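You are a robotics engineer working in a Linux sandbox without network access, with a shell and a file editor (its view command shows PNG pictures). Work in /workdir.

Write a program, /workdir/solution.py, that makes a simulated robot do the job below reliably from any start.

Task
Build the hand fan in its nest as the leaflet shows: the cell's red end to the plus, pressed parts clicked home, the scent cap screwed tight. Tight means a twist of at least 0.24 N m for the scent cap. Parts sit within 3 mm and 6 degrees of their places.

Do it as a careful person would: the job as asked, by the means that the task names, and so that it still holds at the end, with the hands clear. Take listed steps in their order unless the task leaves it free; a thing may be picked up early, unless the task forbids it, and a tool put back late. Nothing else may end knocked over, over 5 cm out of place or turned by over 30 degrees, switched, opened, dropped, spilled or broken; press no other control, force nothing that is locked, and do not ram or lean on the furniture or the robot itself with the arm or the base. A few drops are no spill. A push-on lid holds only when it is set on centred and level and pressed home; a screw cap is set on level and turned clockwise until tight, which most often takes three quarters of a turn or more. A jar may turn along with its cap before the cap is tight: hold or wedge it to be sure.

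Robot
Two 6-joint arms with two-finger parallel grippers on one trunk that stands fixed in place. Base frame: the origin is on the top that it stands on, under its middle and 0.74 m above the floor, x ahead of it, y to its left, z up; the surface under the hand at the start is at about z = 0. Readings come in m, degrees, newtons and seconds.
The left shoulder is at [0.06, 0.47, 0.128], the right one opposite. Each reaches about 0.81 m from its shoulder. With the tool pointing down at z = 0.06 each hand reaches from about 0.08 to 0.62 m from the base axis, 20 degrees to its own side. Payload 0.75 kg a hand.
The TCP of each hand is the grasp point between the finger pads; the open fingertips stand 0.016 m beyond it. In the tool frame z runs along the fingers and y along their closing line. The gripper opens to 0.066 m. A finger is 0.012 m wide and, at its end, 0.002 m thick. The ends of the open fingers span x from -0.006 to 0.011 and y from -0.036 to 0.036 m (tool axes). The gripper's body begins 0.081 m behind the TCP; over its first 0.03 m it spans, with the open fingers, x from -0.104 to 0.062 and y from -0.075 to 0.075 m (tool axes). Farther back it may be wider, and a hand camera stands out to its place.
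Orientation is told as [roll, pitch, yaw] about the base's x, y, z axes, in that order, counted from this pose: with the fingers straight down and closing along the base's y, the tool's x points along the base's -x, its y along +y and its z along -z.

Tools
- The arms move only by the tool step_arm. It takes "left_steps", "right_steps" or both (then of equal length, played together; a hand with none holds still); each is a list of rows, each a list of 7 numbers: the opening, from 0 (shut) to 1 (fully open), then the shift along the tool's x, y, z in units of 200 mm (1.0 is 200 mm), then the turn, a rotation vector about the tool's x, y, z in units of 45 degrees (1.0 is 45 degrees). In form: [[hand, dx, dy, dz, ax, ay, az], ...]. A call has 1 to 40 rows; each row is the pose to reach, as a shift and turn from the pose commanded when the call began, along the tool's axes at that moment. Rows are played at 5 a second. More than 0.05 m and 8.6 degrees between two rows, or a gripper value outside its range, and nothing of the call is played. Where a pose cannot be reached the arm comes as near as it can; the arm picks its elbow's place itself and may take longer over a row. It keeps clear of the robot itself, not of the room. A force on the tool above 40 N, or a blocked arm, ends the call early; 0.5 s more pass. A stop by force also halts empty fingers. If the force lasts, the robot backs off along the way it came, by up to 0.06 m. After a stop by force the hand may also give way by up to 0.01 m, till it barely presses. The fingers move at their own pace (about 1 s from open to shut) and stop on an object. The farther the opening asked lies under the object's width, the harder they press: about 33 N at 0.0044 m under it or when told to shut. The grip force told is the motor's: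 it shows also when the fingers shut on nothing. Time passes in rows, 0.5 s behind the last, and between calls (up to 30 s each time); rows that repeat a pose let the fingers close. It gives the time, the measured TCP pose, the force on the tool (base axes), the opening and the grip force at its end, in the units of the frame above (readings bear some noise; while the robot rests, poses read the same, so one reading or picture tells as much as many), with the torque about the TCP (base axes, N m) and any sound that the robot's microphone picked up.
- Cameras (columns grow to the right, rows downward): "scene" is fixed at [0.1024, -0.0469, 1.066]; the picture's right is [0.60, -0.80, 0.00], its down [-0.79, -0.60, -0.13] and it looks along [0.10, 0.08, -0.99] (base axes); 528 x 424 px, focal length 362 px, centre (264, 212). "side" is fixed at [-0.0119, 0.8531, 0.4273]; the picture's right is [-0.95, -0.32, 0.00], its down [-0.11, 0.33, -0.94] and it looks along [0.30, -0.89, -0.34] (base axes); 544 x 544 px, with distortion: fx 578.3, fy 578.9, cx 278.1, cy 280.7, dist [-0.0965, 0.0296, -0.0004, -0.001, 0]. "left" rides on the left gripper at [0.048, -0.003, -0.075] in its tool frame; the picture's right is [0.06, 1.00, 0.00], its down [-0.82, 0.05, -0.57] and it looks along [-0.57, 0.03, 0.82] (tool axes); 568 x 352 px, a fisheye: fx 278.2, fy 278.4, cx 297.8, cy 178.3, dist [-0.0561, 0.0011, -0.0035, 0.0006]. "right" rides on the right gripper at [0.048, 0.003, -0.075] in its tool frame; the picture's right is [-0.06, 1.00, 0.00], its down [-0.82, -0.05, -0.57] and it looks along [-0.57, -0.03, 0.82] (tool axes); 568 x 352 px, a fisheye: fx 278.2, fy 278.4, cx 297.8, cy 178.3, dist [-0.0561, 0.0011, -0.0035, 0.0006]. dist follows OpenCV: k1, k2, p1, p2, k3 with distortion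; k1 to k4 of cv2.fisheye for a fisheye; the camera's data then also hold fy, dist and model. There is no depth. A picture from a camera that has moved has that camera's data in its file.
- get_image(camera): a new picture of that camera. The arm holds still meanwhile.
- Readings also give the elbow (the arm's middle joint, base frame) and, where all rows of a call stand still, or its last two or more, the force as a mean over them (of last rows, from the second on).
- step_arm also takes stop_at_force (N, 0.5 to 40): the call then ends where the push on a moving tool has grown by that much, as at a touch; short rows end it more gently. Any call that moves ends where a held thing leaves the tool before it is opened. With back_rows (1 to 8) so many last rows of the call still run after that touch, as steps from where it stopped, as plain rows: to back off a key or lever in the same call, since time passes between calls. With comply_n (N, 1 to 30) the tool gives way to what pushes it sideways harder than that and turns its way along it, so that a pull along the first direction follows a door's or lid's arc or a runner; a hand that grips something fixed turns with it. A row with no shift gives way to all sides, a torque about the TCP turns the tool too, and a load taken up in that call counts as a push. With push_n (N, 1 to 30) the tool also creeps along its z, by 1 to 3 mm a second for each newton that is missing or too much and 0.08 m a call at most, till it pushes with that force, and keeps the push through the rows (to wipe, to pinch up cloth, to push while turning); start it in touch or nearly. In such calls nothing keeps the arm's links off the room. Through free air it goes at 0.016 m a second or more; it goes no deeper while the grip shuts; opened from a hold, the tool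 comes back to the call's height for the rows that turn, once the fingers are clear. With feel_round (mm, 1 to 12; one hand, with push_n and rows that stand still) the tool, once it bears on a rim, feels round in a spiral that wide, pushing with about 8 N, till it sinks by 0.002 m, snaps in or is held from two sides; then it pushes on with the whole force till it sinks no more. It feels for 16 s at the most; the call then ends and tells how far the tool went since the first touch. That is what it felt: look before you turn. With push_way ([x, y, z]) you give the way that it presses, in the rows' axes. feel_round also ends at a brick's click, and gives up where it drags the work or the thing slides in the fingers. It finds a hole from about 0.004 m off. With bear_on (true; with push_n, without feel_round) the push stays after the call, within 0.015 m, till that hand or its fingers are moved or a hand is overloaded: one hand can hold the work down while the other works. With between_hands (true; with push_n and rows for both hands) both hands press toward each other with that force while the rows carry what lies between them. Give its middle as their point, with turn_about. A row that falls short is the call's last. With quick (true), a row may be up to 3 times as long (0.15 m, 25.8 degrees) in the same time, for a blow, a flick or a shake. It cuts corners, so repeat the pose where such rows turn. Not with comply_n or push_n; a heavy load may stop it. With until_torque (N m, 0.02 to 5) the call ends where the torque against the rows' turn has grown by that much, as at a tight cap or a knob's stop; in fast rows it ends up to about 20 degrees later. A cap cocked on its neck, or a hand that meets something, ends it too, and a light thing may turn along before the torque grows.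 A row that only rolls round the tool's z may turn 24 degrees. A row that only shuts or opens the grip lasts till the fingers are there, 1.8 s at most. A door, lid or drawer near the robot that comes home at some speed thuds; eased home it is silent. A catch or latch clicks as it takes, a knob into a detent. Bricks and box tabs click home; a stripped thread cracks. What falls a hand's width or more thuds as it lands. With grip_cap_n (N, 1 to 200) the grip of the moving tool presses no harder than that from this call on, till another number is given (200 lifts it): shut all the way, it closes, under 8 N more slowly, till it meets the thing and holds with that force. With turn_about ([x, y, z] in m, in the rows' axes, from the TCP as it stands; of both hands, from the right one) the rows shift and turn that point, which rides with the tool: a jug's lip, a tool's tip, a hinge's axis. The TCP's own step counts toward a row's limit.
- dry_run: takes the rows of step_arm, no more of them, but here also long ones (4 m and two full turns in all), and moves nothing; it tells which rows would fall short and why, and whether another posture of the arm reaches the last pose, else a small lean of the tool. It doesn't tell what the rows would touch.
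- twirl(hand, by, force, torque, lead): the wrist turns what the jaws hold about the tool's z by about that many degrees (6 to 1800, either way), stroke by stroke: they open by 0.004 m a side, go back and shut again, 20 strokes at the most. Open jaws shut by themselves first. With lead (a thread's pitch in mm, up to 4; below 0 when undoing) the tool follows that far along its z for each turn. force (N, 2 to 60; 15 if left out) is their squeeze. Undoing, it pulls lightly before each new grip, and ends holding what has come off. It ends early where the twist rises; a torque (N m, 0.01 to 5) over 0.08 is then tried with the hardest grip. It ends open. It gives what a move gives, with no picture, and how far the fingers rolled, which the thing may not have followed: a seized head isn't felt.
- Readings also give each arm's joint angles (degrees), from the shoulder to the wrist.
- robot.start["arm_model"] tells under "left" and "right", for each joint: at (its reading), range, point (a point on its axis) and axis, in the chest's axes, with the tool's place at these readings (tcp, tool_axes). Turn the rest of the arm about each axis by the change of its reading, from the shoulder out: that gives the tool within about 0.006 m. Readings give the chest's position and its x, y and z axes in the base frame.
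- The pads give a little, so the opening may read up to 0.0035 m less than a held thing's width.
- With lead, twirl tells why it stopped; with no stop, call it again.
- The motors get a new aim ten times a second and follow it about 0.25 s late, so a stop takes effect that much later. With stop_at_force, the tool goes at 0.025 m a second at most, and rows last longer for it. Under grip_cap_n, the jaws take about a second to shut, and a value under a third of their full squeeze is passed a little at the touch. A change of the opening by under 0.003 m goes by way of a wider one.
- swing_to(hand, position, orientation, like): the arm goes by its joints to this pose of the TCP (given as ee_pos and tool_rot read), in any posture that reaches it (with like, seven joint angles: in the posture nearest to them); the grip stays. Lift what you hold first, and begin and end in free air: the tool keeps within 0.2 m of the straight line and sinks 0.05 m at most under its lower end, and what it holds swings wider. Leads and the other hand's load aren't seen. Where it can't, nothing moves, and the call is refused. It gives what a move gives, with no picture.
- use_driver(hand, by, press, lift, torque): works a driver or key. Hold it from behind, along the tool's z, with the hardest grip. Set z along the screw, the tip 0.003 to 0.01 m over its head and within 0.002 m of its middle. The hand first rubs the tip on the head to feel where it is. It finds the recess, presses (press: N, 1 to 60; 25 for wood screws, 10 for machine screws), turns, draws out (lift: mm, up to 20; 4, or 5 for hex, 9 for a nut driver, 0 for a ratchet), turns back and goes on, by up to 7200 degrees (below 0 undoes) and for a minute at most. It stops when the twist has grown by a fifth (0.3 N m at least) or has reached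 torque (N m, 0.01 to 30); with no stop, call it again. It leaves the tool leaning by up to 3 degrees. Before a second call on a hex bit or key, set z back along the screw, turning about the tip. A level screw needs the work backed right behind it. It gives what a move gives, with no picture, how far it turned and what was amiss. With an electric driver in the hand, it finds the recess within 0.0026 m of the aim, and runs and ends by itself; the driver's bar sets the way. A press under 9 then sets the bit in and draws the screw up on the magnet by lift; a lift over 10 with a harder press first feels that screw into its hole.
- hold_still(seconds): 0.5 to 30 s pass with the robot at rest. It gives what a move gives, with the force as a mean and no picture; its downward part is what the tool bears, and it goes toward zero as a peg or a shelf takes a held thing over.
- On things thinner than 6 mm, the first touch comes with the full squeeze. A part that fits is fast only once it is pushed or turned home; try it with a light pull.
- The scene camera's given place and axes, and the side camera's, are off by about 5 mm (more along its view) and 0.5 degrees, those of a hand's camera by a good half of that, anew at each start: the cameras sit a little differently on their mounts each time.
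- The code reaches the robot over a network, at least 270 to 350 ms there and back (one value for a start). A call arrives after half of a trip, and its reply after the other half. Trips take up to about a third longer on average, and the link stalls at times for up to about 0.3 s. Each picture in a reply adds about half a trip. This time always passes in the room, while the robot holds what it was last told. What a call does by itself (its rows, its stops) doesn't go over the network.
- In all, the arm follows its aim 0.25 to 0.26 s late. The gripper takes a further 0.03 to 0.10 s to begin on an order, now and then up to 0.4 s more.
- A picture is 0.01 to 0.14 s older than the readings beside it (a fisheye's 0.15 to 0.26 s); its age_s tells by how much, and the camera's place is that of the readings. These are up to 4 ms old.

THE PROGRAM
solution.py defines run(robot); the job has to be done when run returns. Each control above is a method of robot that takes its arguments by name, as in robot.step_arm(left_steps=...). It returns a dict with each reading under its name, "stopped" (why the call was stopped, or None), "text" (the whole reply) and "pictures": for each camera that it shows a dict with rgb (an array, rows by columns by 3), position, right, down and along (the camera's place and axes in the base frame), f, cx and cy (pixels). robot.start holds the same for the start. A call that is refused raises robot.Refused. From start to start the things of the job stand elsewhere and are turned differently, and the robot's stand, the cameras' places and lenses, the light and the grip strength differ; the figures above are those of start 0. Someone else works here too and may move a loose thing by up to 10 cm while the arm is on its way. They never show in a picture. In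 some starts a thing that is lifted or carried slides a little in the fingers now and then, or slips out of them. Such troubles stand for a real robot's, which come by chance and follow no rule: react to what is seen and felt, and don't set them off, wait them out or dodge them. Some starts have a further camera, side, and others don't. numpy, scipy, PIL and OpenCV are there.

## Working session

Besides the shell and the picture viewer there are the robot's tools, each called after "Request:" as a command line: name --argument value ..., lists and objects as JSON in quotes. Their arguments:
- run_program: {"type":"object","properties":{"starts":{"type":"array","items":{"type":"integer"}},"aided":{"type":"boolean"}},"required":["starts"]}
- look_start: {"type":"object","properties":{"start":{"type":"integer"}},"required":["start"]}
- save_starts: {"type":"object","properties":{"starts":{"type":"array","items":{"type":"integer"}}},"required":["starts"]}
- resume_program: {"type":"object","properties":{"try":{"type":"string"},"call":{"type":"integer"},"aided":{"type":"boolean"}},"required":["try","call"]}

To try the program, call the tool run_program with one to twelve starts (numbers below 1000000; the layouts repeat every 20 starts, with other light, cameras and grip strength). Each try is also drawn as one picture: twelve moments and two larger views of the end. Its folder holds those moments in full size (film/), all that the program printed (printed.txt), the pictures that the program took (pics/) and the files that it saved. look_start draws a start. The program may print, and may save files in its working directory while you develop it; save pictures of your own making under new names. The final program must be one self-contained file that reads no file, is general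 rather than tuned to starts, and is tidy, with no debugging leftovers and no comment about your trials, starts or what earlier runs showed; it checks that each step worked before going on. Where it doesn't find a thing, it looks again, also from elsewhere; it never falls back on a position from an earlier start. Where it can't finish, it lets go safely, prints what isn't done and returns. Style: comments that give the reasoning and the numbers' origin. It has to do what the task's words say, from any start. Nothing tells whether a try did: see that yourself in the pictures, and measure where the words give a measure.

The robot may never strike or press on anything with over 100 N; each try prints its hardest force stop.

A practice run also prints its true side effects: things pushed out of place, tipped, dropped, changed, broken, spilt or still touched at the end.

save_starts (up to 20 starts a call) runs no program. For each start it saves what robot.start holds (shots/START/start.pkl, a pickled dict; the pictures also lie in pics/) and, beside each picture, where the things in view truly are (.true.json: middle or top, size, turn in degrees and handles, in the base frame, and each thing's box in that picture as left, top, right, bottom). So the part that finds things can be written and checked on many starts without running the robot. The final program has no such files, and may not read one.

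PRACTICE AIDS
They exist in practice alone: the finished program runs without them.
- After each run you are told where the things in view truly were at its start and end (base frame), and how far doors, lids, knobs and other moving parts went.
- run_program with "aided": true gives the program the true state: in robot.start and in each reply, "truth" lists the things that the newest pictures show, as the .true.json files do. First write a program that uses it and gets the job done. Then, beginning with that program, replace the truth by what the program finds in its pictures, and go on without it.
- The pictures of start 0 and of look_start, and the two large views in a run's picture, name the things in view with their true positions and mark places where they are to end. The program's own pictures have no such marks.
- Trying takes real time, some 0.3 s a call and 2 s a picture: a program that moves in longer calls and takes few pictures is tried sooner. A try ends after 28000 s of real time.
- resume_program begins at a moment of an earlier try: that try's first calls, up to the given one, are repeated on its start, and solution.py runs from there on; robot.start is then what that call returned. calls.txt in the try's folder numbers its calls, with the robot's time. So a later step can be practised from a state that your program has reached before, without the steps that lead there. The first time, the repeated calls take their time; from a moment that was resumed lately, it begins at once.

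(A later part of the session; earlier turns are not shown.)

```bash
cd /workdir; mkdir -p tmp; cat > tmp/m.py <<'E'
import cv2,numpy as np,json
ims=[cv2.imread(f'shots/{i}/pics/000_scene.png') for i in range(20)]
print([i.shape for i in ims])
for k in range(0,20,10):
    rows=[]
    sub=[cv2.resize(i,(528,424)) for i in ims[k:k+10]]
    sub+= [np.zeros_like(sub[0])]*2
    for r in range(3): rows.append(np.hstack(sub[r*4:r*4+4]))
    cv2.imwrite(f'tmp/sc{k}.png',np.vstack(rows))
for i in range(20):
    T={}
    for c in ['scene','left','right','side']:
        for t in json.load(open(f'shots/{i}/pics/000_{c}.true.json'))['things']:
            T[t['name']]=t
    print('---',i)
    for n,t in sorted(T.items()): print('  ',n,t['centre'],t['size'],t['yaw'],t['tilt'],{k:v for k,v in t.items() if k not in('name','centre','size','yaw','tilt','box','foot_top_z')} or '')
E
python3 tmp/m.py
```

```text
[(424, 528, 3), (424, 528, 3), (424, 528, 3), (424, 528, 3), (424, 528, 3), (424, 528, 3), (424, 528, 3), (424, 528, 3), (424, 528, 3), (424, 528, 3), (424, 528, 3), (424, 528, 3), (424, 528, 3), (424, 528, 3), (424, 528, 3), (424, 528, 3), (424, 528, 3), (424, 528, 3), (424, 528, 3), (424, 528, 3)]
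--- 0
   back grille [0.473, -0.227, 0.015] [0.07, 0.07, 0.029] -76.0 0 
   battery lid [0.325, -0.535, 0.009] [0.08, 0.059, 0.019] -88.0 0 
   five-blade impeller [0.372, 0.265, 0.008] [0.057, 0.057, 0.016] 64.0 0 
   front shell [0.235, 0.301, 0.017] [0.07, 0.175, 0.034] -147.0 0 
   hand fan leaflet [0.639, -0.01, 0.133] [0.42, 0.193, 0.265] -90.0 0 
   handle cover [0.468, -0.125, 0.01] [0.042, 0.102, 0.019] -81.0 0 
   motor [0.423, 0.172, 0.014] [0.024, 0.024, 0.027] -49.0 0 
   power key [0.28, -0.139, 0.006] [0.015, 0.015, 0.013] 158.0 0 
   scent cap [0.316, -0.191, 0.007] [0.03, 0.03, 0.013] 106.0 0 
   scent pad [0.358, -0.074, 0.005] [0.017, 0.017, 0.01] -142.0 0 
   short cell [0.322, 0.146, 0.009] [0.018, 0.05, 0.018] -118.0 0 
   short cell rest [0.37, -0.125, 0.004] [0.042, 0.04, 0.008] 0.0 0 
   speed board [0.262, 0.021, 0.014] [0.03, 0.028, 0.027] 163.0 0 
   speed knob [0.33, -0.45, 0.007] [0.022, 0.022, 0.014] -90.0 0 
   speed wheel [0.232, -0.316, 0.006] [0.018, 0.018, 0.011] -128.0 0 
   three-blade propeller [0.434, -0.419, 0.01] [0.109, 0.104, 0.02] -70.0 0 
--- 1
   back grille [0.511, -0.237, 0.015] [0.07, 0.07, 0.029] 172.0 0 
   five-blade impeller [0.362, 0.217, 0.008] [0.057, 0.057, 0.016] -165.0 0 
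   front shell [0.172, 0.059, 0.017] [0.07, 0.175, 0.034] 35.0 0 
   hand fan leaflet [0.56, 0.047, 0.133] [0.42, 0.193, 0.265] -92.0 0 
   handle cover [0.399, -0.168, 0.01] [0.042, 0.102, 0.019] 155.0 0 
   motor [0.177, 0.337, 0.014] [0.024, 0.024, 0.027] -144.0 0 
   power key [0.331, 0.295, 0.006] [0.015, 0.015, 0.013] 113.0 0 
   scent cap [0.231, -0.169, 0.007] [0.03, 0.03, 0.013] 1.0 0 
   scent pad [0.387, -0.026, 0.005] [0.017, 0.017, 0.01] 76.0 0 
   short cell [0.38, 0.146, 0.009] [0.018, 0.05, 0.018] 80.0 0 
   short cell rest [0.32, -0.075, 0.004] [0.042, 0.04, 0.008] 0.0 0 
   speed board [0.557, 0.312, 0.014] [0.03, 0.028, 0.027] 162.0 0 
   speed knob [0.28, -0.4, 0.007] [0.022, 0.022, 0.014] -90.0 0 
   speed wheel [0.286, -0.292, 0.006] [0.018, 0.018, 0.011] 178.0 0 
   three-blade propeller [0.384, -0.369, 0.01] [0.109, 0.104, 0.02] -70.0 0 
--- 2
   back grille [0.389, -0.215, 0.015] [0.07, 0.07, 0.029] 23.0 0 
   five-blade impeller [0.277, 0.242, 0.008] [0.057, 0.057, 0.016] -115.0 0 
   front shell [0.226, 0.117, 0.017] [0.07, 0.175, 0.034] 86.0 0 
   hand fan leaflet [0.589, 0.043, 0.133] [0.42, 0.193, 0.265] -89.0 0 
   handle cover [0.266, -0.226, 0.01] [0.042, 0.102, 0.019] -78.0 0 
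   motor [0.349, 0.354, 0.014] [0.024, 0.024, 0.027] 16.0 0 
   power key [0.419, 0.239, 0.006] [0.015, 0.015, 0.013] 18.0 0 
   scent cap [0.453, -0.067, 0.007] [0.03, 0.03, 0.013] 175.0 0 
   scent pad [0.255, -0.17, 0.005] [0.017, 0.017, 0.01] 171.0 0 
   short cell [0.206, -0.127, 0.009] [0.018, 0.05, 0.018] -132.0 5 
   short cell rest [0.277, -0.077, 0.004] [0.042, 0.04, 0.008] -13.0 0 
   speed board [0.551, 0.345, 0.014] [0.03, 0.028, 0.027] 132.0 0 
   speed knob [0.28, -0.4, 0.007] [0.022, 0.022, 0.014] -90.0 0 
   speed wheel [0.358, -0.031, 0.006] [0.018, 0.018, 0.011] 10.0 0 
   three-blade propeller [0.384, -0.369, 0.01] [0.109, 0.104, 0.02] -70.0 0 
--- 3
   back grille [0.508, -0.332, 0.015] [0.07, 0.07, 0.029] 32.0 0 
   battery lid [0.325, -0.585, 0.009] [0.08, 0.059, 0.019] -88.0 0 
   five-blade impeller [0.341, 0.178, 0.008] [0.057, 0.057, 0.016] 79.0 0 
   front shell [0.368, 0.062, 0.017] [0.07, 0.175, 0.034] 99.0 0 
   hand fan leaflet [0.634, -0.049, 0.133] [0.42, 0.193, 0.265] -91.0 0 
   handle cover [0.237, -0.18, 0.01] [0.042, 0.102, 0.019] 44.0 0 
   motor [0.219, 0.115, 0.014] [0.024, 0.024, 0.027] -177.0 0 
   power key [0.414, 0.271, 0.006] [0.015, 0.015, 0.013] -163.0 0 
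   scent cap [0.462, -0.146, 0.007] [0.03, 0.03, 0.013] 56.0 0 
   scent pad [0.346, -0.342, 0.005] [0.017, 0.017, 0.01] -172.0 0 
   short cell [0.254, -0.354, 0.009] [0.018, 0.05, 0.018] -84.0 0 
   short cell rest [0.37, -0.175, 0.004] [0.042, 0.04, 0.008] 0.0 0 
   speed board [0.529, 0.278, 0.014] [0.03, 0.028, 0.027] 168.0 0 
   speed knob [0.33, -0.5, 0.007] [0.022, 0.022, 0.014] -90.0 0 
   speed wheel [0.34, -0.288, 0.006] [0.018, 0.018, 0.011] -92.0 0 
   three-blade propeller [0.434, -0.469, 0.01] [0.109, 0.104, 0.02] -70.0 0 
--- 4
   back grille [0.371, -0.313, 0.015] [0.07, 0.07, 0.029] -129.0 0 
   five-blade impeller [0.468, 0.277, 0.008] [0.057, 0.057, 0.016] -43.0 0 
   front shell [0.395, 0.095, 0.017] [0.07, 0.175, 0.034] -75.0 0 
   hand fan leaflet [0.639, -0.06, 0.133] [0.42, 0.193, 0.265] -90.0 0 
   handle cover [0.485, -0.23, 0.01] [0.042, 0.102, 0.019] 30.0 0 
   motor [0.479, -0.137, 0.014] [0.024, 0.024, 0.027] -86.0 0 
   power key [0.26, 0.136, 0.006] [0.015, 0.015, 0.013] 166.0 0 
   scent cap [0.558, -0.374, 0.007] [0.03, 0.03, 0.013] 52.0 0 
   scent pad [0.292, -0.167, 0.005] [0.017, 0.017, 0.01] 30.0 0 
   short cell [0.242, -0.105, 0.009] [0.018, 0.05, 0.018] 11.0 0 
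   short cell rest [0.37, -0.175, 0.004] [0.042, 0.04, 0.008] 0.0 0 
   speed board [0.587, 0.236, 0.014] [0.03, 0.028, 0.027] 156.0 0 
   speed knob [0.33, -0.5, 0.007] [0.022, 0.022, 0.014] -90.0 0 
   speed wheel [0.238, -0.347, 0.006] [0.018, 0.018, 0.011] -103.0 0 
   three-blade propeller [0.434, -0.469, 0.01] [0.109, 0.104, 0.02] -70.0 0 
--- 5
   back grille [0.263, -0.225, 0.015] [0.07, 0.07, 0.029] -94.0 0 
   five-blade impeller [0.309, 0.23, 0.008] [0.057, 0.057, 0.016] 0.0 0 
   front shell [0.381, 0.114, 0.017] [0.07, 0.175, 0.034] -102.0 0 
   hand fan leaflet [0.591, -0.003, 0.133] [0.42, 0.193, 0.265] -90.0 0 
   handle cover [0.416, -0.136, 0.01] [0.042, 0.102, 0.019] -106.0 0 
   motor [0.402, 0.207, 0.014] [0.024, 0.024, 0.027] -141.0 0 
   power key [0.467, 0.021, 0.006] [0.015, 0.015, 0.013] -104.0 0 
   scent cap [0.164, -0.235, 0.007] [0.03, 0.03, 0.013] 109.0 0 
   scent pad [0.259, -0.302, 0.005] [0.017, 0.017, 0.01] 49.0 0 
   short cell [0.386, -0.23, 0.009] [0.018, 0.05, 0.018] 35.0 0 
   short cell rest [0.32, -0.125, 0.004] [0.042, 0.04, 0.008] 0.0 0 
   speed board [0.306, 0.357, 0.014] [0.03, 0.028, 0.027] 100.0 0 
   speed wheel [0.174, -0.069, 0.006] [0.018, 0.018, 0.011] 170.0 0 
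   three-blade propeller [0.384, -0.419, 0.01] [0.109, 0.104, 0.02] -70.0 0 
--- 6
   back grille [0.199, -0.048, 0.015] [0.07, 0.07, 0.029] -95.0 0 
   battery lid [0.275, -0.435, 0.009] [0.08, 0.059, 0.019] -88.0 0 
   five-blade impeller [0.362, 0.351, 0.008] [0.057, 0.057, 0.016] 72.0 0 
   front shell [0.255, 0.176, 0.017] [0.07, 0.175, 0.034] -87.0 0 
   hand fan leaflet [0.589, 0.105, 0.133] [0.42, 0.193, 0.265] -89.0 0 
   handle cover [0.419, -0.016, 0.01] [0.042, 0.102, 0.019] 86.0 0 
   motor [0.434, 0.285, 0.014] [0.024, 0.024, 0.027] -21.0 0 
   power key [0.268, 0.006, 0.006] [0.015, 0.015, 0.013] -6.0 0 
   scent cap [0.283, -0.099, 0.007] [0.03, 0.03, 0.013] 43.0 0 
   scent pad [0.38, -0.077, 0.005] [0.017, 0.017, 0.01] -125.0 0 
   short cell [0.342, -0.148, 0.009] [0.018, 0.05, 0.018] -23.0 0 
   short cell rest [0.32, -0.025, 0.004] [0.042, 0.04, 0.008] 0.0 0 
   speed board [0.1, 0.146, 0.014] [0.03, 0.028, 0.027] -95.0 0 
   speed knob [0.28, -0.35, 0.007] [0.022, 0.022, 0.014] -90.0 0 
   speed wheel [0.277, -0.191, 0.006] [0.018, 0.018, 0.011] 162.0 0 
   three-blade propeller [0.384, -0.319, 0.01] [0.109, 0.104, 0.02] -70.0 0 
--- 7
   back grille [0.422, -0.07, 0.015] [0.07, 0.07, 0.029] -114.0 0 
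   five-blade impeller [0.299, 0.288, 0.008] [0.057, 0.057, 0.016] 40.0 0 
   front shell [0.376, 0.115, 0.017] [0.07, 0.175, 0.034] -64.0 0 
   hand fan leaflet [0.589, 0.04, 0.133] [0.42, 0.193, 0.265] -90.0 0 
   handle cover [0.224, -0.126, 0.01] [0.042, 0.102, 0.019] 95.0 0 
   motor [0.531, 0.288, 0.014] [0.024, 0.024, 0.027] 28.0 0 
   power key [0.462, 0.382, 0.006] [0.015, 0.015, 0.013] -23.0 0 
   scent cap [0.37, -0.161, 0.007] [0.03, 0.03, 0.013] -178.0 0 
   scent pad [0.294, -0.2, 0.005] [0.017, 0.017, 0.01] 35.0 0 
   short cell [0.546, -0.219, 0.009] [0.018, 0.05, 0.018] 13.0 0 
   short cell rest [0.32, -0.075, 0.004] [0.042, 0.04, 0.008] 0.0 0 
   speed board [0.262, 0.364, 0.014] [0.03, 0.028, 0.027] 167.0 0 
   speed knob [0.28, -0.4, 0.007] [0.022, 0.022, 0.014] -90.0 0 
   speed wheel [0.456, -0.154, 0.006] [0.018, 0.018, 0.011] 17.0 0 
   three-blade propeller [0.384, -0.369, 0.01] [0.109, 0.104, 0.02] -70.0 0 
--- 8
   back grille [0.518, -0.376, 0.015] [0.07, 0.07, 0.029] 120.0 0 
   five-blade impeller [0.229, 0.184, 0.008] [0.057, 0.057, 0.016] 97.0 0 
   front shell [0.229, 0.051, 0.017] [0.07, 0.175, 0.034] -66.0 0 
   hand fan leaflet [0.589, -0.06, 0.133] [0.42, 0.193, 0.265] -90.0 0 
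   handle cover [0.275, -0.331, 0.01] [0.042, 0.102, 0.019] 49.0 0 
   motor [0.354, 0.087, 0.014] [0.024, 0.024, 0.027] -84.0 0 
   power key [0.314, 0.157, 0.006] [0.015, 0.015, 0.013] 55.0 0 
   scent cap [0.154, -0.105, 0.007] [0.03, 0.03, 0.013] -164.0 0 
   scent pad [0.249, -0.238, 0.005] [0.017, 0.017, 0.01] -33.0 0 
   short cell [0.422, 0.04, 0.009] [0.018, 0.05, 0.018] -137.0 0 
   short cell rest [0.32, -0.175, 0.004] [0.042, 0.04, 0.008] 0.0 0 
   speed board [0.38, 0.188, 0.014] [0.03, 0.028, 0.027] -86.0 0 
   speed knob [0.28, -0.5, 0.007] [0.022, 0.022, 0.014] -90.0 0 
   speed wheel [0.229, -0.155, 0.006] [0.018, 0.018, 0.011] -53.0 0 
   three-blade propeller [0.384, -0.469, 0.01] [0.109, 0.104, 0.02] -70.0 0 
--- 9
   back grille [0.312, -0.291, 0.015] [0.07, 0.07, 0.029] 87.0 0 
   five-blade impeller [0.189, 0.045, 0.008] [0.057, 0.057, 0.016] -148.0 0 
   front shell [0.147, 0.288, 0.017] [0.07, 0.175, 0.034] -159.0 0 
   hand fan leaflet [0.489, -0.06, 0.133] [0.42, 0.193, 0.265] -90.0 0 
   handle cover [0.33, -0.175, 0.01] [0.042, 0.102, 0.019] -93.0 0 
   motor [0.331, 0.216, 0.014] [0.024, 0.024, 0.027] -30.0 0 
   power key [0.172, 0.159, 0.006] [0.015, 0.015, 0.013] 163.0 0 
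   scent cap [0.169, -0.358, 0.007] [0.03, 0.03, 0.013] -110.0 0 
   scent pad [0.128, -0.226, 0.005] [0.017, 0.017, 0.01] 64.0 0 
   short cell [0.24, -0.129, 0.009] [0.018, 0.05, 0.018] 74.0 0 
   short cell rest [0.22, -0.175, 0.004] [0.042, 0.04, 0.008] 0.0 0 
   speed board [0.425, 0.206, 0.014] [0.03, 0.028, 0.027] 32.0 0 
   speed wheel [0.132, -0.057, 0.006] [0.018, 0.018, 0.011] 111.0 0 
   three-blade propeller [0.284, -0.469, 0.01] [0.109, 0.104, 0.02] -70.0 0 
--- 10
   back grille [0.427, -0.167, 0.015] [0.07, 0.07, 0.029] -67.0 0 
   battery lid [0.275, -0.485, 0.009] [0.08, 0.059, 0.019] -88.0 0 
   five-blade impeller [0.497, 0.367, 0.008] [0.057, 0.057, 0.016] 66.0 0 
   front shell [0.171, 0.016, 0.017] [0.07, 0.175, 0.034] -13.0 0 
   hand fan leaflet [0.589, 0.04, 0.133] [0.42, 0.193, 0.265] -90.0 0 
   handle cover [0.415, -0.05, 0.01] [0.042, 0.102, 0.019] -95.0 0 
   motor [0.348, 0.208, 0.014] [0.024, 0.024, 0.027] 173.0 0 
   power key [0.16, 0.33, 0.006] [0.015, 0.015, 0.013] 157.0 0 
   scent cap [0.426, -0.262, 0.007] [0.03, 0.03, 0.013] -134.0 0 
   scent pad [0.562, -0.242, 0.005] [0.017, 0.017, 0.01] -135.0 0 
   short cell [0.328, -0.139, 0.009] [0.018, 0.05, 0.018] -30.0 0 
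   short cell rest [0.32, -0.075, 0.004] [0.042, 0.04, 0.008] 0.0 0 
   speed board [0.243, 0.241, 0.014] [0.03, 0.028, 0.027] -33.0 0 
   speed knob [0.28, -0.4, 0.007] [0.022, 0.022, 0.014] -90.0 0 
   speed wheel [0.177, -0.275, 0.006] [0.018, 0.018, 0.011] 179.0 0 
   three-blade propeller [0.384, -0.369, 0.01] [0.109, 0.104, 0.02] -70.0 0 
--- 11
   back grille [0.262, -0.332, 0.015] [0.07, 0.07, 0.029] -70.0 0 
   five-blade impeller [0.126, 0.213, 0.008] [0.057, 0.057, 0.016] 112.0 0 
   front shell [0.272, 0.038, 0.017] [0.07, 0.175, 0.034] -86.0 0 
   hand fan leaflet [0.489, -0.06, 0.133] [0.42, 0.193, 0.265] -90.0 0 
   handle cover [0.326, -0.184, 0.01] [0.042, 0.102, 0.019] -82.0 0 
   motor [0.409, 0.24, 0.014] [0.024, 0.024, 0.027] 99.0 0 
   power key [0.299, 0.216, 0.006] [0.015, 0.015, 0.013] 131.0 0 
   scent cap [0.117, -0.259, 0.007] [0.03, 0.03, 0.013] 151.0 0 
   scent pad [0.349, -0.367, 0.005] [0.017, 0.017, 0.01] -68.0 0 
   short cell [0.077, -0.095, 0.009] [0.018, 0.05, 0.018] 132.0 0 
   short cell rest [0.22, -0.175, 0.004] [0.042, 0.04, 0.008] 0.0 0 
   speed board [0.092, 0.101, 0.014] [0.03, 0.028, 0.027] -153.0 0 
   speed wheel [0.087, 0.025, 0.006] [0.018, 0.018, 0.011] 130.0 0 
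   three-blade propeller [0.284, -0.469, 0.01] [0.109, 0.104, 0.02] -70.0 0 
--- 12
   back grille [0.351, -0.332, 0.015] [0.07, 0.07, 0.029] -102.0 0 
   battery lid [0.225, -0.585, 0.009] [0.08, 0.059, 0.019] -88.0 0 
   five-blade impeller [0.372, 0.246, 0.008] [0.057, 0.057, 0.016] -68.0 0 
   front shell [0.268, 0.056, 0.017] [0.07, 0.175, 0.034] -49.0 0 
   hand fan leaflet [0.544, -0.046, 0.133] [0.42, 0.193, 0.265] -90.0 0 
   handle cover [0.324, -0.248, 0.01] [0.042, 0.102, 0.019] 87.0 0 
   motor [0.228, 0.197, 0.014] [0.024, 0.024, 0.027] 114.0 0 
   power key [0.323, -0.169, 0.006] [0.015, 0.015, 0.013] -84.0 0 
   scent cap [0.23, -0.324, 0.007] [0.03, 0.03, 0.013] 164.0 0 
   scent pad [0.2, -0.14, 0.005] [0.017, 0.017, 0.01] -158.0 0 
   short cell [0.28, -0.129, 0.009] [0.018, 0.05, 0.018] -81.0 0 
   short cell rest [0.27, -0.175, 0.004] [0.042, 0.04, 0.008] 0.0 0 
   speed board [0.136, 0.215, 0.014] [0.03, 0.028, 0.027] 147.0 0 
   speed knob [0.23, -0.5, 0.007] [0.022, 0.022, 0.014] -90.0 0 
   speed wheel [0.245, -0.273, 0.006] [0.018, 0.018, 0.011] 176.0 0 
   three-blade propeller [0.334, -0.469, 0.01] [0.109, 0.104, 0.02] -70.0 0 
--- 13
   back grille [0.285, -0.311, 0.015] [0.07, 0.07, 0.029] 42.0 0 
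   five-blade impeller [0.421, 0.149, 0.008] [0.057, 0.057, 0.016] 124.0 0 
   front shell [0.34, 0.445, 0.017] [0.07, 0.175, 0.034] -99.0 0 
   hand fan leaflet [0.639, 0.04, 0.133] [0.42, 0.193, 0.265] -90.0 0 
   handle cover [0.461, -0.115, 0.01] [0.042, 0.102, 0.019] -111.0 0 
   motor [0.192, 0.221, 0.014] [0.024, 0.024, 0.027] 98.0 0 
   power key [0.433, -0.028, 0.006] [0.015, 0.015, 0.013] -40.0 0 
   scent cap [0.398, -0.266, 0.007] [0.03, 0.03, 0.013] -73.0 0 
   scent pad [0.211, -0.083, 0.005] [0.017, 0.017, 0.01] -122.0 0 
   short cell [0.248, 0.015, 0.009] [0.018, 0.05, 0.018] -131.0 0 
   short cell rest [0.37, -0.075, 0.004] [0.042, 0.04, 0.008] 0.0 0 
   speed board [0.344, 0.295, 0.014] [0.03, 0.028, 0.027] 111.0 0 
   speed knob [0.33, -0.4, 0.007] [0.022, 0.022, 0.014] -90.0 0 
   speed wheel [0.272, -0.12, 0.006] [0.018, 0.018, 0.011] -18.0 0 
   three-blade propeller [0.434, -0.369, 0.01] [0.109, 0.104, 0.02] -70.0 0 
--- 14
   back grille [0.184, -0.064, 0.015] [0.07, 0.07, 0.029] 57.0 0 
   battery lid [0.275, -0.485, 0.009] [0.08, 0.059, 0.019] -88.0 0 
   five-blade impeller [0.306, 0.233, 0.008] [0.057, 0.057, 0.016] -8.0 0 
   front shell [0.444, 0.392, 0.017] [0.07, 0.175, 0.034] 103.0 0 
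   hand fan leaflet [0.583, 0.077, 0.133] [0.42, 0.193, 0.265] -90.0 0 
   handle cover [0.441, -0.217, 0.01] [0.042, 0.102, 0.019] 151.0 0 
   motor [0.294, 0.113, 0.014] [0.024, 0.024, 0.027] 84.0 0 
   power key [0.266, -0.028, 0.006] [0.015, 0.015, 0.013] 39.0 0 
   scent cap [0.177, -0.149, 0.007] [0.03, 0.03, 0.013] 19.0 0 
   scent pad [0.249, -0.148, 0.005] [0.017, 0.017, 0.01] -61.0 0 
   short cell [0.232, -0.238, 0.009] [0.018, 0.05, 0.018] 54.0 0 
   short cell rest [0.32, -0.075, 0.004] [0.042, 0.04, 0.008] 0.0 0 
   speed board [0.189, 0.206, 0.014] [0.03, 0.028, 0.027] 161.0 0 
   speed knob [0.28, -0.4, 0.007] [0.022, 0.022, 0.014] -90.0 0 
   speed wheel [0.352, -0.156, 0.006] [0.018, 0.018, 0.011] -177.0 0 
   three-blade propeller [0.384, -0.369, 0.01] [0.109, 0.104, 0.02] -70.0 0 
--- 15
   back grille [0.37, -0.168, 0.015] [0.07, 0.07, 0.029] -145.0 0 
   battery lid [0.225, -0.585, 0.009] [0.08, 0.059, 0.019] -88.0 0 
   five-blade impeller [0.108, 0.143, 0.008] [0.057, 0.057, 0.016] 25.0 0 
   front shell [0.32, 0.095, 0.017] [0.07, 0.175, 0.034] -36.0 0 
   hand fan leaflet [0.542, -0.04, 0.133] [0.42, 0.193, 0.265] -91.0 0 
   handle cover [0.2, -0.324, 0.01] [0.042, 0.102, 0.019] 127.0 0 
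   motor [0.111, -0.044, 0.014] [0.024, 0.024, 0.027] -64.0 0 
   power key [0.27, 0.212, 0.006] [0.015, 0.015, 0.013] -85.0 0 
   scent cap [0.326, -0.269, 0.007] [0.03, 0.03, 0.013] -151.0 0 
   scent pad [0.35, -0.328, 0.005] [0.017, 0.017, 0.01] 137.0 0 
   short cell [0.182, -0.168, 0.009] [0.018, 0.05, 0.018] 162.0 0 
   short cell rest [0.27, -0.175, 0.004] [0.042, 0.04, 0.008] 0.0 0 
   speed board [0.334, 0.229, 0.014] [0.03, 0.028, 0.027] 168.0 0 
   speed knob [0.23, -0.5, 0.007] [0.022, 0.022, 0.014] -90.0 0 
   speed wheel [0.409, -0.25, 0.006] [0.018, 0.018, 0.011] -21.0 0 
   three-blade propeller [0.334, -0.469, 0.01] [0.109, 0.104, 0.02] -70.0 0 
--- 16
   back grille [0.476, -0.393, 0.015] [0.07, 0.07, 0.029] 178.0 0 
   five-blade impeller [0.494, 0.251, 0.008] [0.057, 0.057, 0.016] -115.0 0 
   front shell [0.331, 0.041, 0.017] [0.07, 0.175, 0.034] -21.0 0 
   hand fan leaflet [0.633, -0.099, 0.133] [0.42, 0.193, 0.265] -89.0 0 
   handle cover [0.465, -0.22, 0.01] [0.042, 0.102, 0.019] 1.0 0 
   motor [0.459, 0.048, 0.014] [0.024, 0.024, 0.027] -146.0 0 
   power key [0.304, -0.23, 0.006] [0.015, 0.015, 0.013] 112.0 0 
   scent cap [0.21, -0.143, 0.007] [0.03, 0.03, 0.013] -158.0 0 
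   scent pad [0.467, -0.311, 0.005] [0.017, 0.017, 0.01] -22.0 0 
   short cell [0.268, -0.347, 0.009] [0.018, 0.05, 0.018] 22.0 0 
   short cell rest [0.37, -0.225, 0.004] [0.042, 0.04, 0.008] 0.0 0 
   speed board [0.454, 0.165, 0.014] [0.03, 0.028, 0.027] 165.0 0 
   speed knob [0.33, -0.55, 0.007] [0.022, 0.022, 0.014] -90.0 0 
   speed wheel [0.345, -0.326, 0.006] [0.018, 0.018, 0.011] 114.0 0 
   three-blade propeller [0.434, -0.519, 0.01] [0.109, 0.104, 0.02] -70.0 0 
--- 17
   back grille [0.088, -0.189, 0.015] [0.07, 0.07, 0.029] 7.0 0 
   battery lid [0.275, -0.585, 0.009] [0.08, 0.059, 0.019] -88.0 0 
   five-blade impeller [0.318, 0.227, 0.008] [0.057, 0.057, 0.016] 97.0 0 
   front shell [0.308, 0.052, 0.017] [0.07, 0.175, 0.034] -93.0 0 
   hand fan leaflet [0.589, -0.06, 0.133] [0.42, 0.193, 0.265] -90.0 0 
   handle cover [0.417, -0.156, 0.01] [0.042, 0.102, 0.019] -79.0 0 
   motor [0.46, 0.172, 0.014] [0.024, 0.024, 0.027] 29.0 0 
   power key [0.261, 0.153, 0.006] [0.015, 0.015, 0.013] -51.0 0 
   scent cap [0.221, -0.249, 0.007] [0.03, 0.03, 0.013] -30.0 0 
   scent pad [0.263, -0.377, 0.005] [0.017, 0.017, 0.01] 125.0 0 
   short cell [0.298, -0.247, 0.009] [0.018, 0.05, 0.018] -123.0 0 
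   short cell rest [0.32, -0.175, 0.004] [0.042, 0.04, 0.008] 0.0 0 
   speed board [0.178, 0.093, 0.014] [0.03, 0.028, 0.027] -43.0 0 
   speed knob [0.28, -0.5, 0.007] [0.022, 0.022, 0.014] -90.0 0 
   speed wheel [0.199, -0.083, 0.006] [0.018, 0.018, 0.011] 9.0 0 
   three-blade propeller [0.384, -0.469, 0.01] [0.109, 0.104, 0.02] -70.0 0 
--- 18
   back grille [0.319, -0.366, 0.015] [0.07, 0.07, 0.029] -6.0 0 
   five-blade impeller [0.136, 0.013, 0.008] [0.057, 0.057, 0.016] -81.0 0 
   front shell [0.293, -0.006, 0.017] [0.07, 0.175, 0.034] -85.0 0 
   hand fan leaflet [0.536, -0.143, 0.133] [0.42, 0.193, 0.265] -91.0 0 
   handle cover [0.437, -0.408, 0.01] [0.042, 0.102, 0.019] 89.0 0 
   motor [0.305, 0.087, 0.014] [0.024, 0.024, 0.027] 91.0 0 
   power key [0.409, -0.055, 0.006] [0.015, 0.015, 0.013] -76.0 0 
   scent cap [0.209, -0.447, 0.007] [0.03, 0.03, 0.013] 70.0 0 
   scent pad [0.11, -0.331, 0.005] [0.017, 0.017, 0.01] -26.0 0 
   short cell [0.137, -0.122, 0.009] [0.018, 0.05, 0.018] 90.0 0 
   short cell rest [0.27, -0.225, 0.004] [0.042, 0.04, 0.008] 0.0 0 
   speed board [0.376, 0.072, 0.014] [0.03, 0.028, 0.027] 107.0 0 
   speed knob [0.23, -0.55, 0.007] [0.022, 0.022, 0.014] -90.0 0 
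   speed wheel [0.181, -0.218, 0.006] [0.018, 0.018, 0.011] -94.0 0 
   three-blade propeller [0.334, -0.519, 0.01] [0.109, 0.104, 0.02] -70.0 0 
--- 19
   back grille [0.123, 0.014, 0.015] [0.07, 0.07, 0.029] 157.0 0 
   five-blade impeller [0.486, 0.358, 0.008] [0.057, 0.057, 0.016] 88.0 0 
   front shell [0.227, 0.171, 0.017] [0.07, 0.175, 0.034] -60.0 0 
   hand fan leaflet [0.542, 0.091, 0.133] [0.42, 0.193, 0.265] -90.0 0 
   handle cover [0.37, -0.022, 0.01] [0.042, 0.102, 0.019] -61.0 0 
   motor [0.08, 0.186, 0.014] [0.024, 0.024, 0.027] 94.0 0 
   power key [0.384, 0.361, 0.006] [0.015, 0.015, 0.013] -100.0 0 
   scent cap [0.123, -0.134, 0.007] [0.03, 0.03, 0.013] -2.0 0 
   scent pad [0.218, -0.011, 0.005] [0.017, 0.017, 0.01] 130.0 0 
   short cell [0.146, -0.258, 0.009] [0.018, 0.05, 0.018] -47.0 0 
   short cell rest [0.27, -0.025, 0.004] [0.042, 0.04, 0.008] 0.0 0 
   speed board [0.245, 0.371, 0.014] [0.03, 0.028, 0.027] -100.0 0 
   speed knob [0.23, -0.35, 0.007] [0.022, 0.022, 0.014] -90.0 0 
   speed wheel [0.213, -0.138, 0.006] [0.018, 0.018, 0.011] 82.0 0 
   three-blade propeller [0.334, -0.319, 0.01] [0.109, 0.104, 0.02] -70.0 0 
```

View /workdir/tmp/sc0.png

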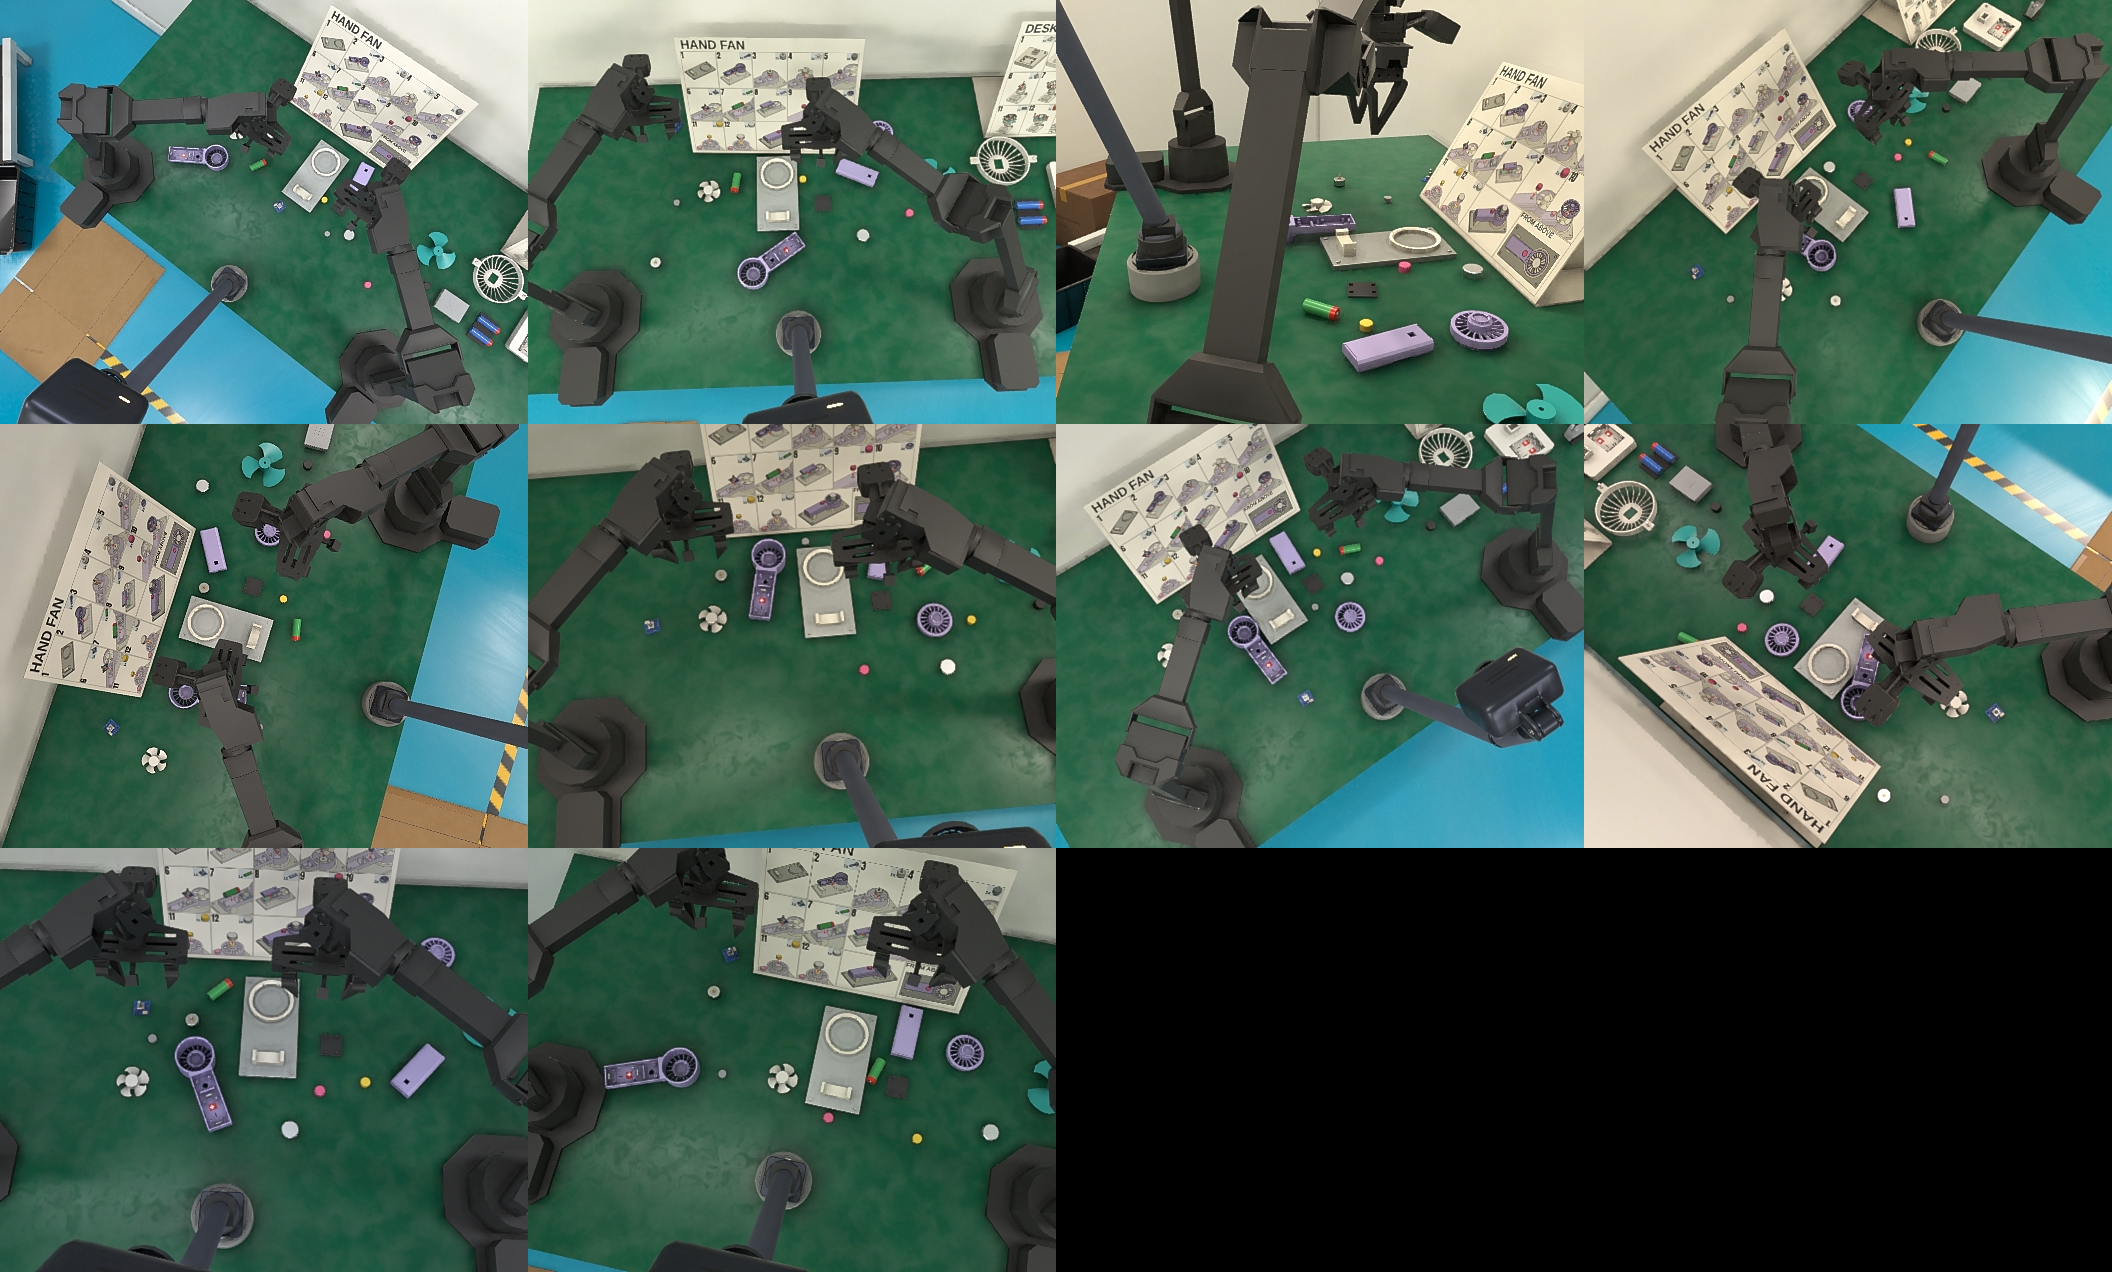

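View /workdir/tmp/sc10.png

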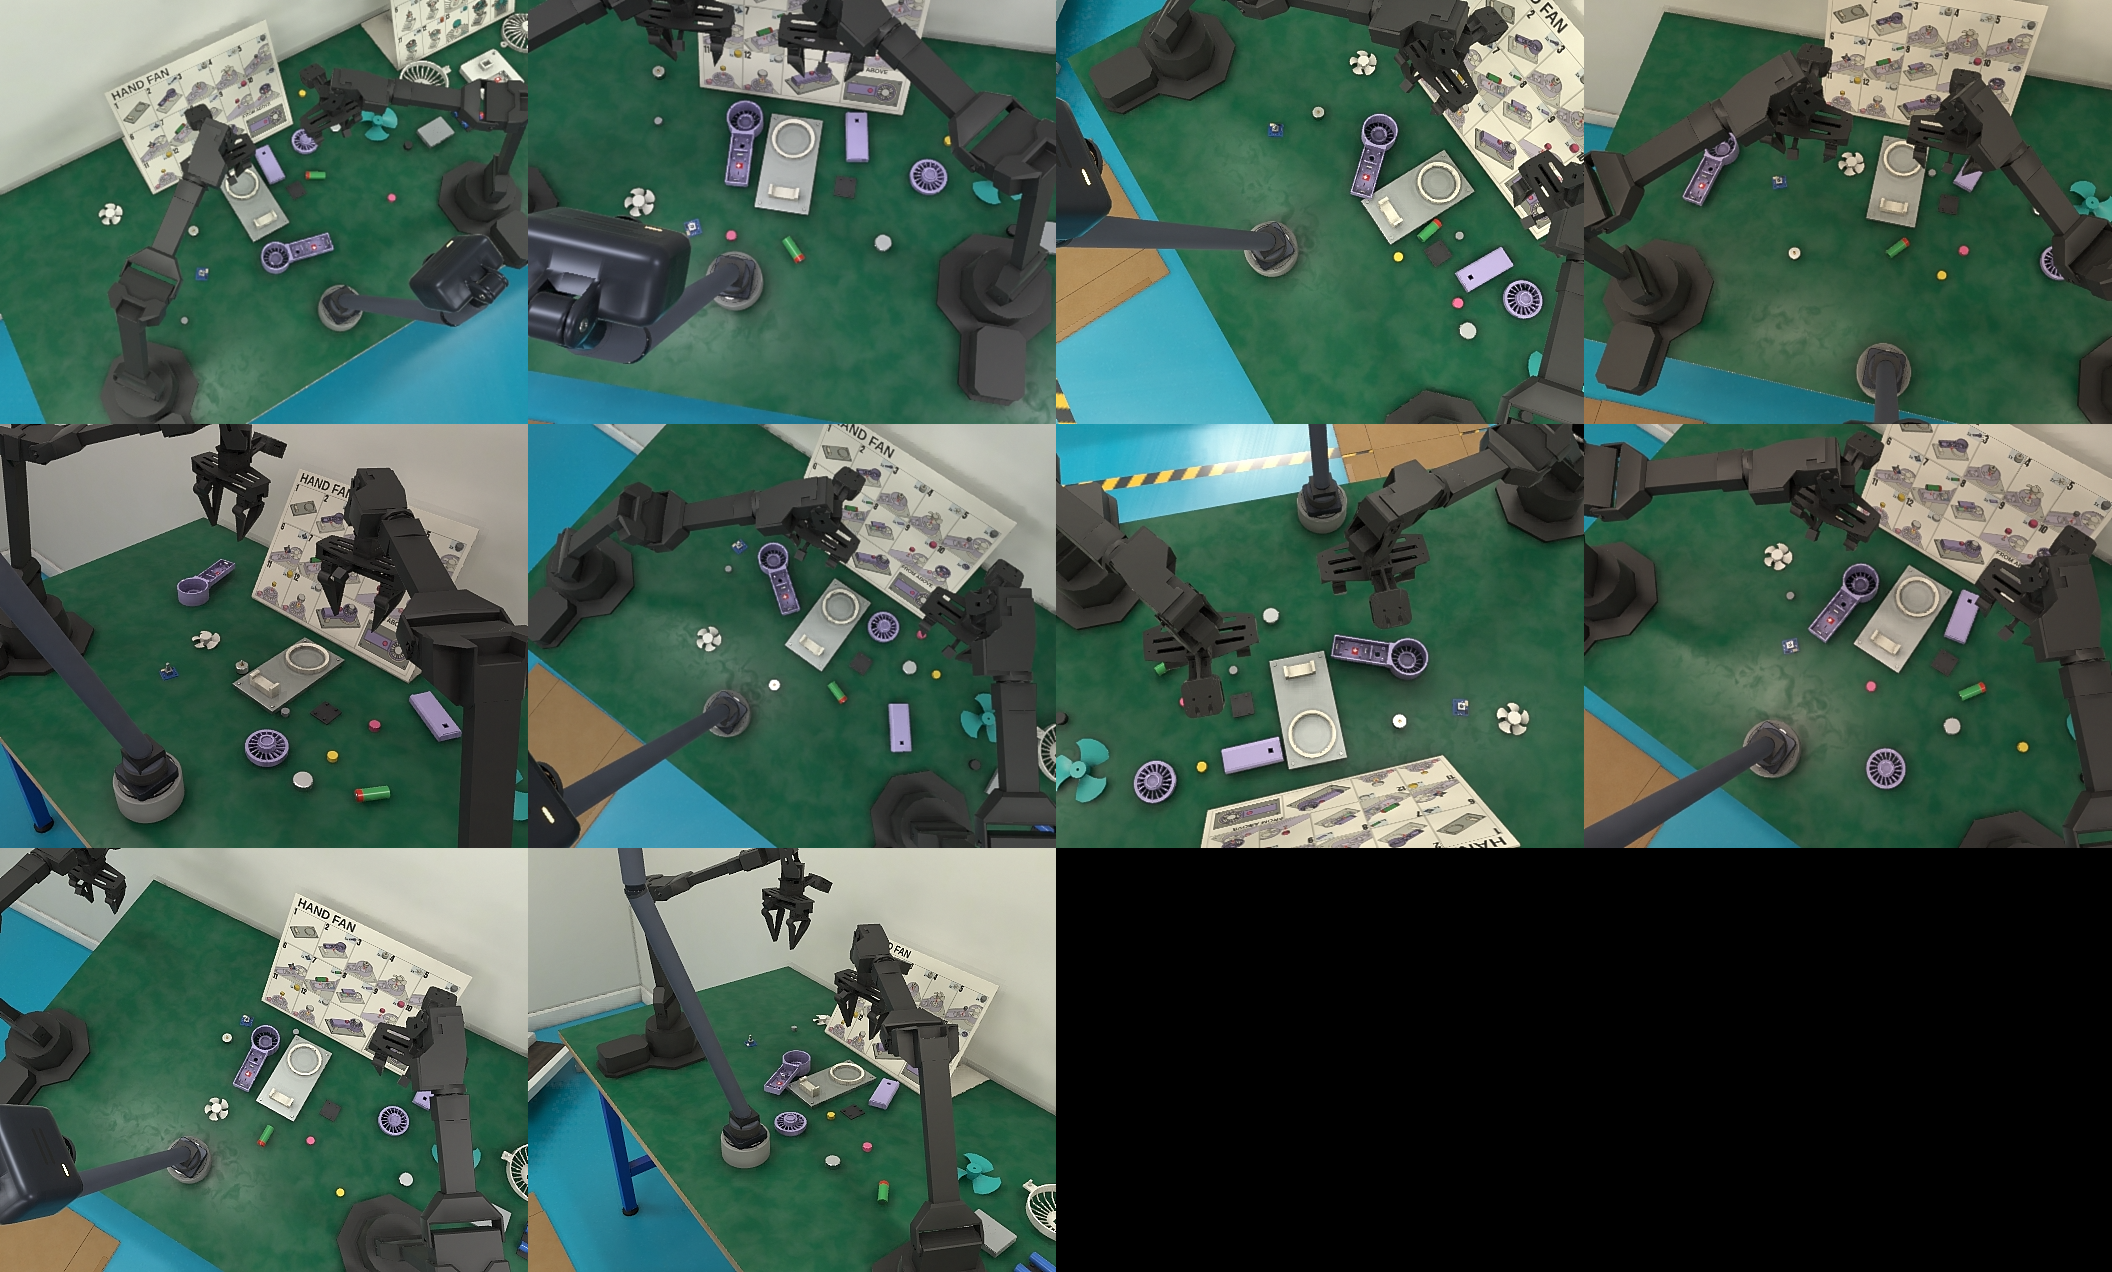

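```bash
cd /workdir; cat > solution.py <<'E'
import numpy as np
from scipy.spatial.transform import Rotation as Ro
def run(robot):
    r=robot.swing_to(hand='left',position=[0.25,0.35,0.25],orientation=[0,0,0])
    print(r['text'])
    # leaflet: bottom edge x=0.543, top at x=0.735,z=0.265
    for z,x in ((0.05,0.55),(0.13,0.605),(0.21,0.66)):
        for y in (-0.15,-0.05,0.05,0.14):
            hand='right' if y<0 else 'left'
            other='left' if y<0 else 'right'
            try:
                if y==-0.15:
                    robot.swing_to(hand='left',position=[0.3,0.3,0.3],orientation=[0,0,0])
                if y==0.05:
                    robot.swing_to(hand='right',position=[0.3,-0.3,0.3],orientation=[0,0,0])
                r=robot.swing_to(hand=hand,position=[x-0.055,y,z+0.015],orientation=[0,-10,0])
                print(r['text'])
                r=robot.get_image(camera=hand)
            except robot.Refused as e: print('refused',e)
    print(r.keys(), r['text'])
    print(r.get('truth'))
    r=robot.step_arm(left_steps=[[1,0,0,-0.1,0,0,0]])
    print(r.keys(), r['text'], r['pictures'].keys())
E
```

```text
(no output)
```

Request:
run_program --starts '[0]' --aided true

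```text
start 0: the program ran to its end; ended at 31 s after 26 calls; force stops 0; side effects: none; picture: runs/002_start0/film.png
truly, at the start (base frame, m): front shell middle [0.235, 0.301, 0.017], turned -147.0 degrees; power key middle [0.28, -0.139, 0.006], turned 158.0 degrees; speed board middle [0.262, 0.021, 0.014], turned 163.0 degrees; scent pad middle [0.358, -0.074, 0.005], turned -142.0 degrees; motor middle [0.423, 0.172, 0.014], turned -49.0 degrees; five-blade impeller middle [0.372, 0.265, 0.008], turned 64.0 degrees; short cell middle [0.322, 0.146, 0.009], turned -118.0 degrees; handle cover middle [0.468, -0.125, 0.01], turned -81.0 degrees; speed wheel middle [0.232, -0.316, 0.006], turned -128.0 degrees; back grille middle [0.473, -0.227, 0.015], turned -76.0 degrees; scent cap middle [0.316, -0.191, 0.007], turned 106.0 degrees; short cell rest middle [0.37, -0.125, 0.004], turned 0.0 degrees; three-blade propeller middle [0.434, -0.419, 0.01], turned -70.0 degrees; hand fan leaflet middle [0.639, -0.01, 0.133], turned -90.0 degrees; speed knob middle [0.33, -0.45, 0.007], turned -90.0 degrees; battery lid middle [0.325, -0.535, 0.009], turned -88.0 degrees
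truly, at the end (base frame, m): front shell middle [0.235, 0.301, 0.017], turned -147.0 degrees; power key middle [0.28, -0.139, 0.006], turned 158.0 degrees; speed board middle [0.262, 0.021, 0.014], turned 163.0 degrees; scent pad middle [0.358, -0.074, 0.005], turned -142.0 degrees; motor middle [0.423, 0.172, 0.014], turned -49.0 degrees; five-blade impeller middle [0.372, 0.265, 0.008], turned 64.0 degrees; short cell middle [0.322, 0.146, 0.009], turned -118.0 degrees; handle cover middle [0.468, -0.125, 0.01], turned -81.0 degrees; speed wheel middle [0.232, -0.316, 0.006], turned -128.0 degrees; back grille middle [0.473, -0.227, 0.015], turned -76.0 degrees; scent cap middle [0.316, -0.191, 0.007], turned 106.0 degrees; speed knob middle [0.33, -0.45, 0.007], turned -90.0 degrees; three-blade propeller middle [0.434, -0.419, 0.01], turned -70.0 degrees; short cell rest middle [0.37, -0.125, 0.004], turned 0.0 degrees; battery lid middle [0.325, -0.535, 0.009], turned -88.0 degrees; back guard middle [0.465, -0.595, 0.022], turned -90.0 degrees
.019], 'yaw': -81.0, 'tilt': 0, 'foot_top_z': [0.0, 0.019]}, {'name': 'speed wheel', 'centre': [0.232, -0.316, 0.006], 'size': [0.018, 0.018, 0.011], 'yaw': -128.0, 'tilt': 0, 'foot_top_z': [0.0, 0.011]}, {'name': 'back grille', 'centre': [0.473, -0.227, 0.015], 'size': [0.07, 0.07, 0.029], 'yaw': -76.0, 'tilt': 0, 'foot_top_z': [0.0, 0.029]}, {'name': 'scent cap', 'centre': [0.316, -0.191, 0.007], 'size': [0.03, 0.03, 0.013], 'yaw': 106.0, 'tilt': 0, 'foot_top_z': [0.0, 0.013]}, {'name': 'hand fan leaflet', 'centre': [0.639, -0.01, 0.133], 'size': [0.42, 0.193, 0.265], 'yaw': -90.0, 'tilt': 0, 'foot_top_z': [0.0, 0.265]}, {'name': 'speed knob', 'centre': [0.33, -0.45, 0.007], 'size': [0.022, 0.022, 0.014], 'yaw': -90.0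, 'tilt': 0, 'foot_top_z': [0.0, 0.014]}, {'name': 'three-blade propeller', 'centre': [0.434, -0.419, 0.01], 'size': [0.109, 0.104, 0.02], 'yaw': -70.0, 'tilt': 0, 'foot_top_z': [0.0, 0.02]}, {'name': 'short cell rest', 'centre': [0.37, -0.125, 0.004], 'size': [0.042, 0.04, 0.008], 'yaw': 0.0, 'tilt': 0, 'foot_top_z': [0.0, 0.008]}, {'name': 'battery lid', 'centre': [0.325, -0.535, 0.009], 'size': [0.08, 0.059, 0.019], 'yaw': -88.0, 'tilt': 0, 'foot_top_z': [0.0, 0.019]}, {'name': 'back guard', 'centre': [0.465, -0.595, 0.022], 'size': [0.17, 0.132, 0.045], 'yaw': -90.0, 'tilt': 0, 'foot_top_z': [0.0, 0.045]}]
dict_keys(['stopped', 'text', 'time', 'left_ee_pos', 'left_tool_rot', 'left_force', 'left_torque', 'left_width', 'left_grasp_force', 'left_joint angles', 'left_elbow', 'right_ee_pos', 'right_tool_rot', 'right_force', 'right_torque', 'right_width', 'right_grasp_force', 'right_joint angles', 'right_elbow', "left joints allow a turn about the tool's z of", 'chest position', 'chest axes', 'truth', 'pictures']) time: 30.8
left_ee_pos: [0.2987, 0.3, 0.3138]
left_tool_rot: [0.7, 0.9, -0.3]
left_force: [-5.4, 2.5, -5.0]
left_torque: [0.01, -0.04, -0.02]
left_width: 0.0663
left_grasp_force: 0.0
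left_joint angles: [35.5, -9.8, 0.0, 84.3, 0.0, 106.6, 35.1]
left_elbow: [0.0675, 0.4674, 0.4358]
right_ee_pos: [0.3019, -0.2985, 0.2937]
right_tool_rot: [-0.9, 0.7, 0.2]
right_force: [4.1, 2.9, 3.0]
right_torque: [0.02, -0.02, 0.03]
right_width: 0.0661
right_grasp_force: 0.0
right_joint angles: [35.5, -10.0, 0.0, 88.6, -0.3, 102.6, 35.3]
right_elbow: [0.0648, -0.4653, 0.4338]
left joints allow a turn about the tool's z of: [210.0, -140.0]
chest position: [-0.0001, 0.0, 0.128]
chest axes: [[1.0, 0.0, 0.0], [0.0, 1.0, 0.0], [0.0, 0.0, 1.0]] dict_keys([])
```

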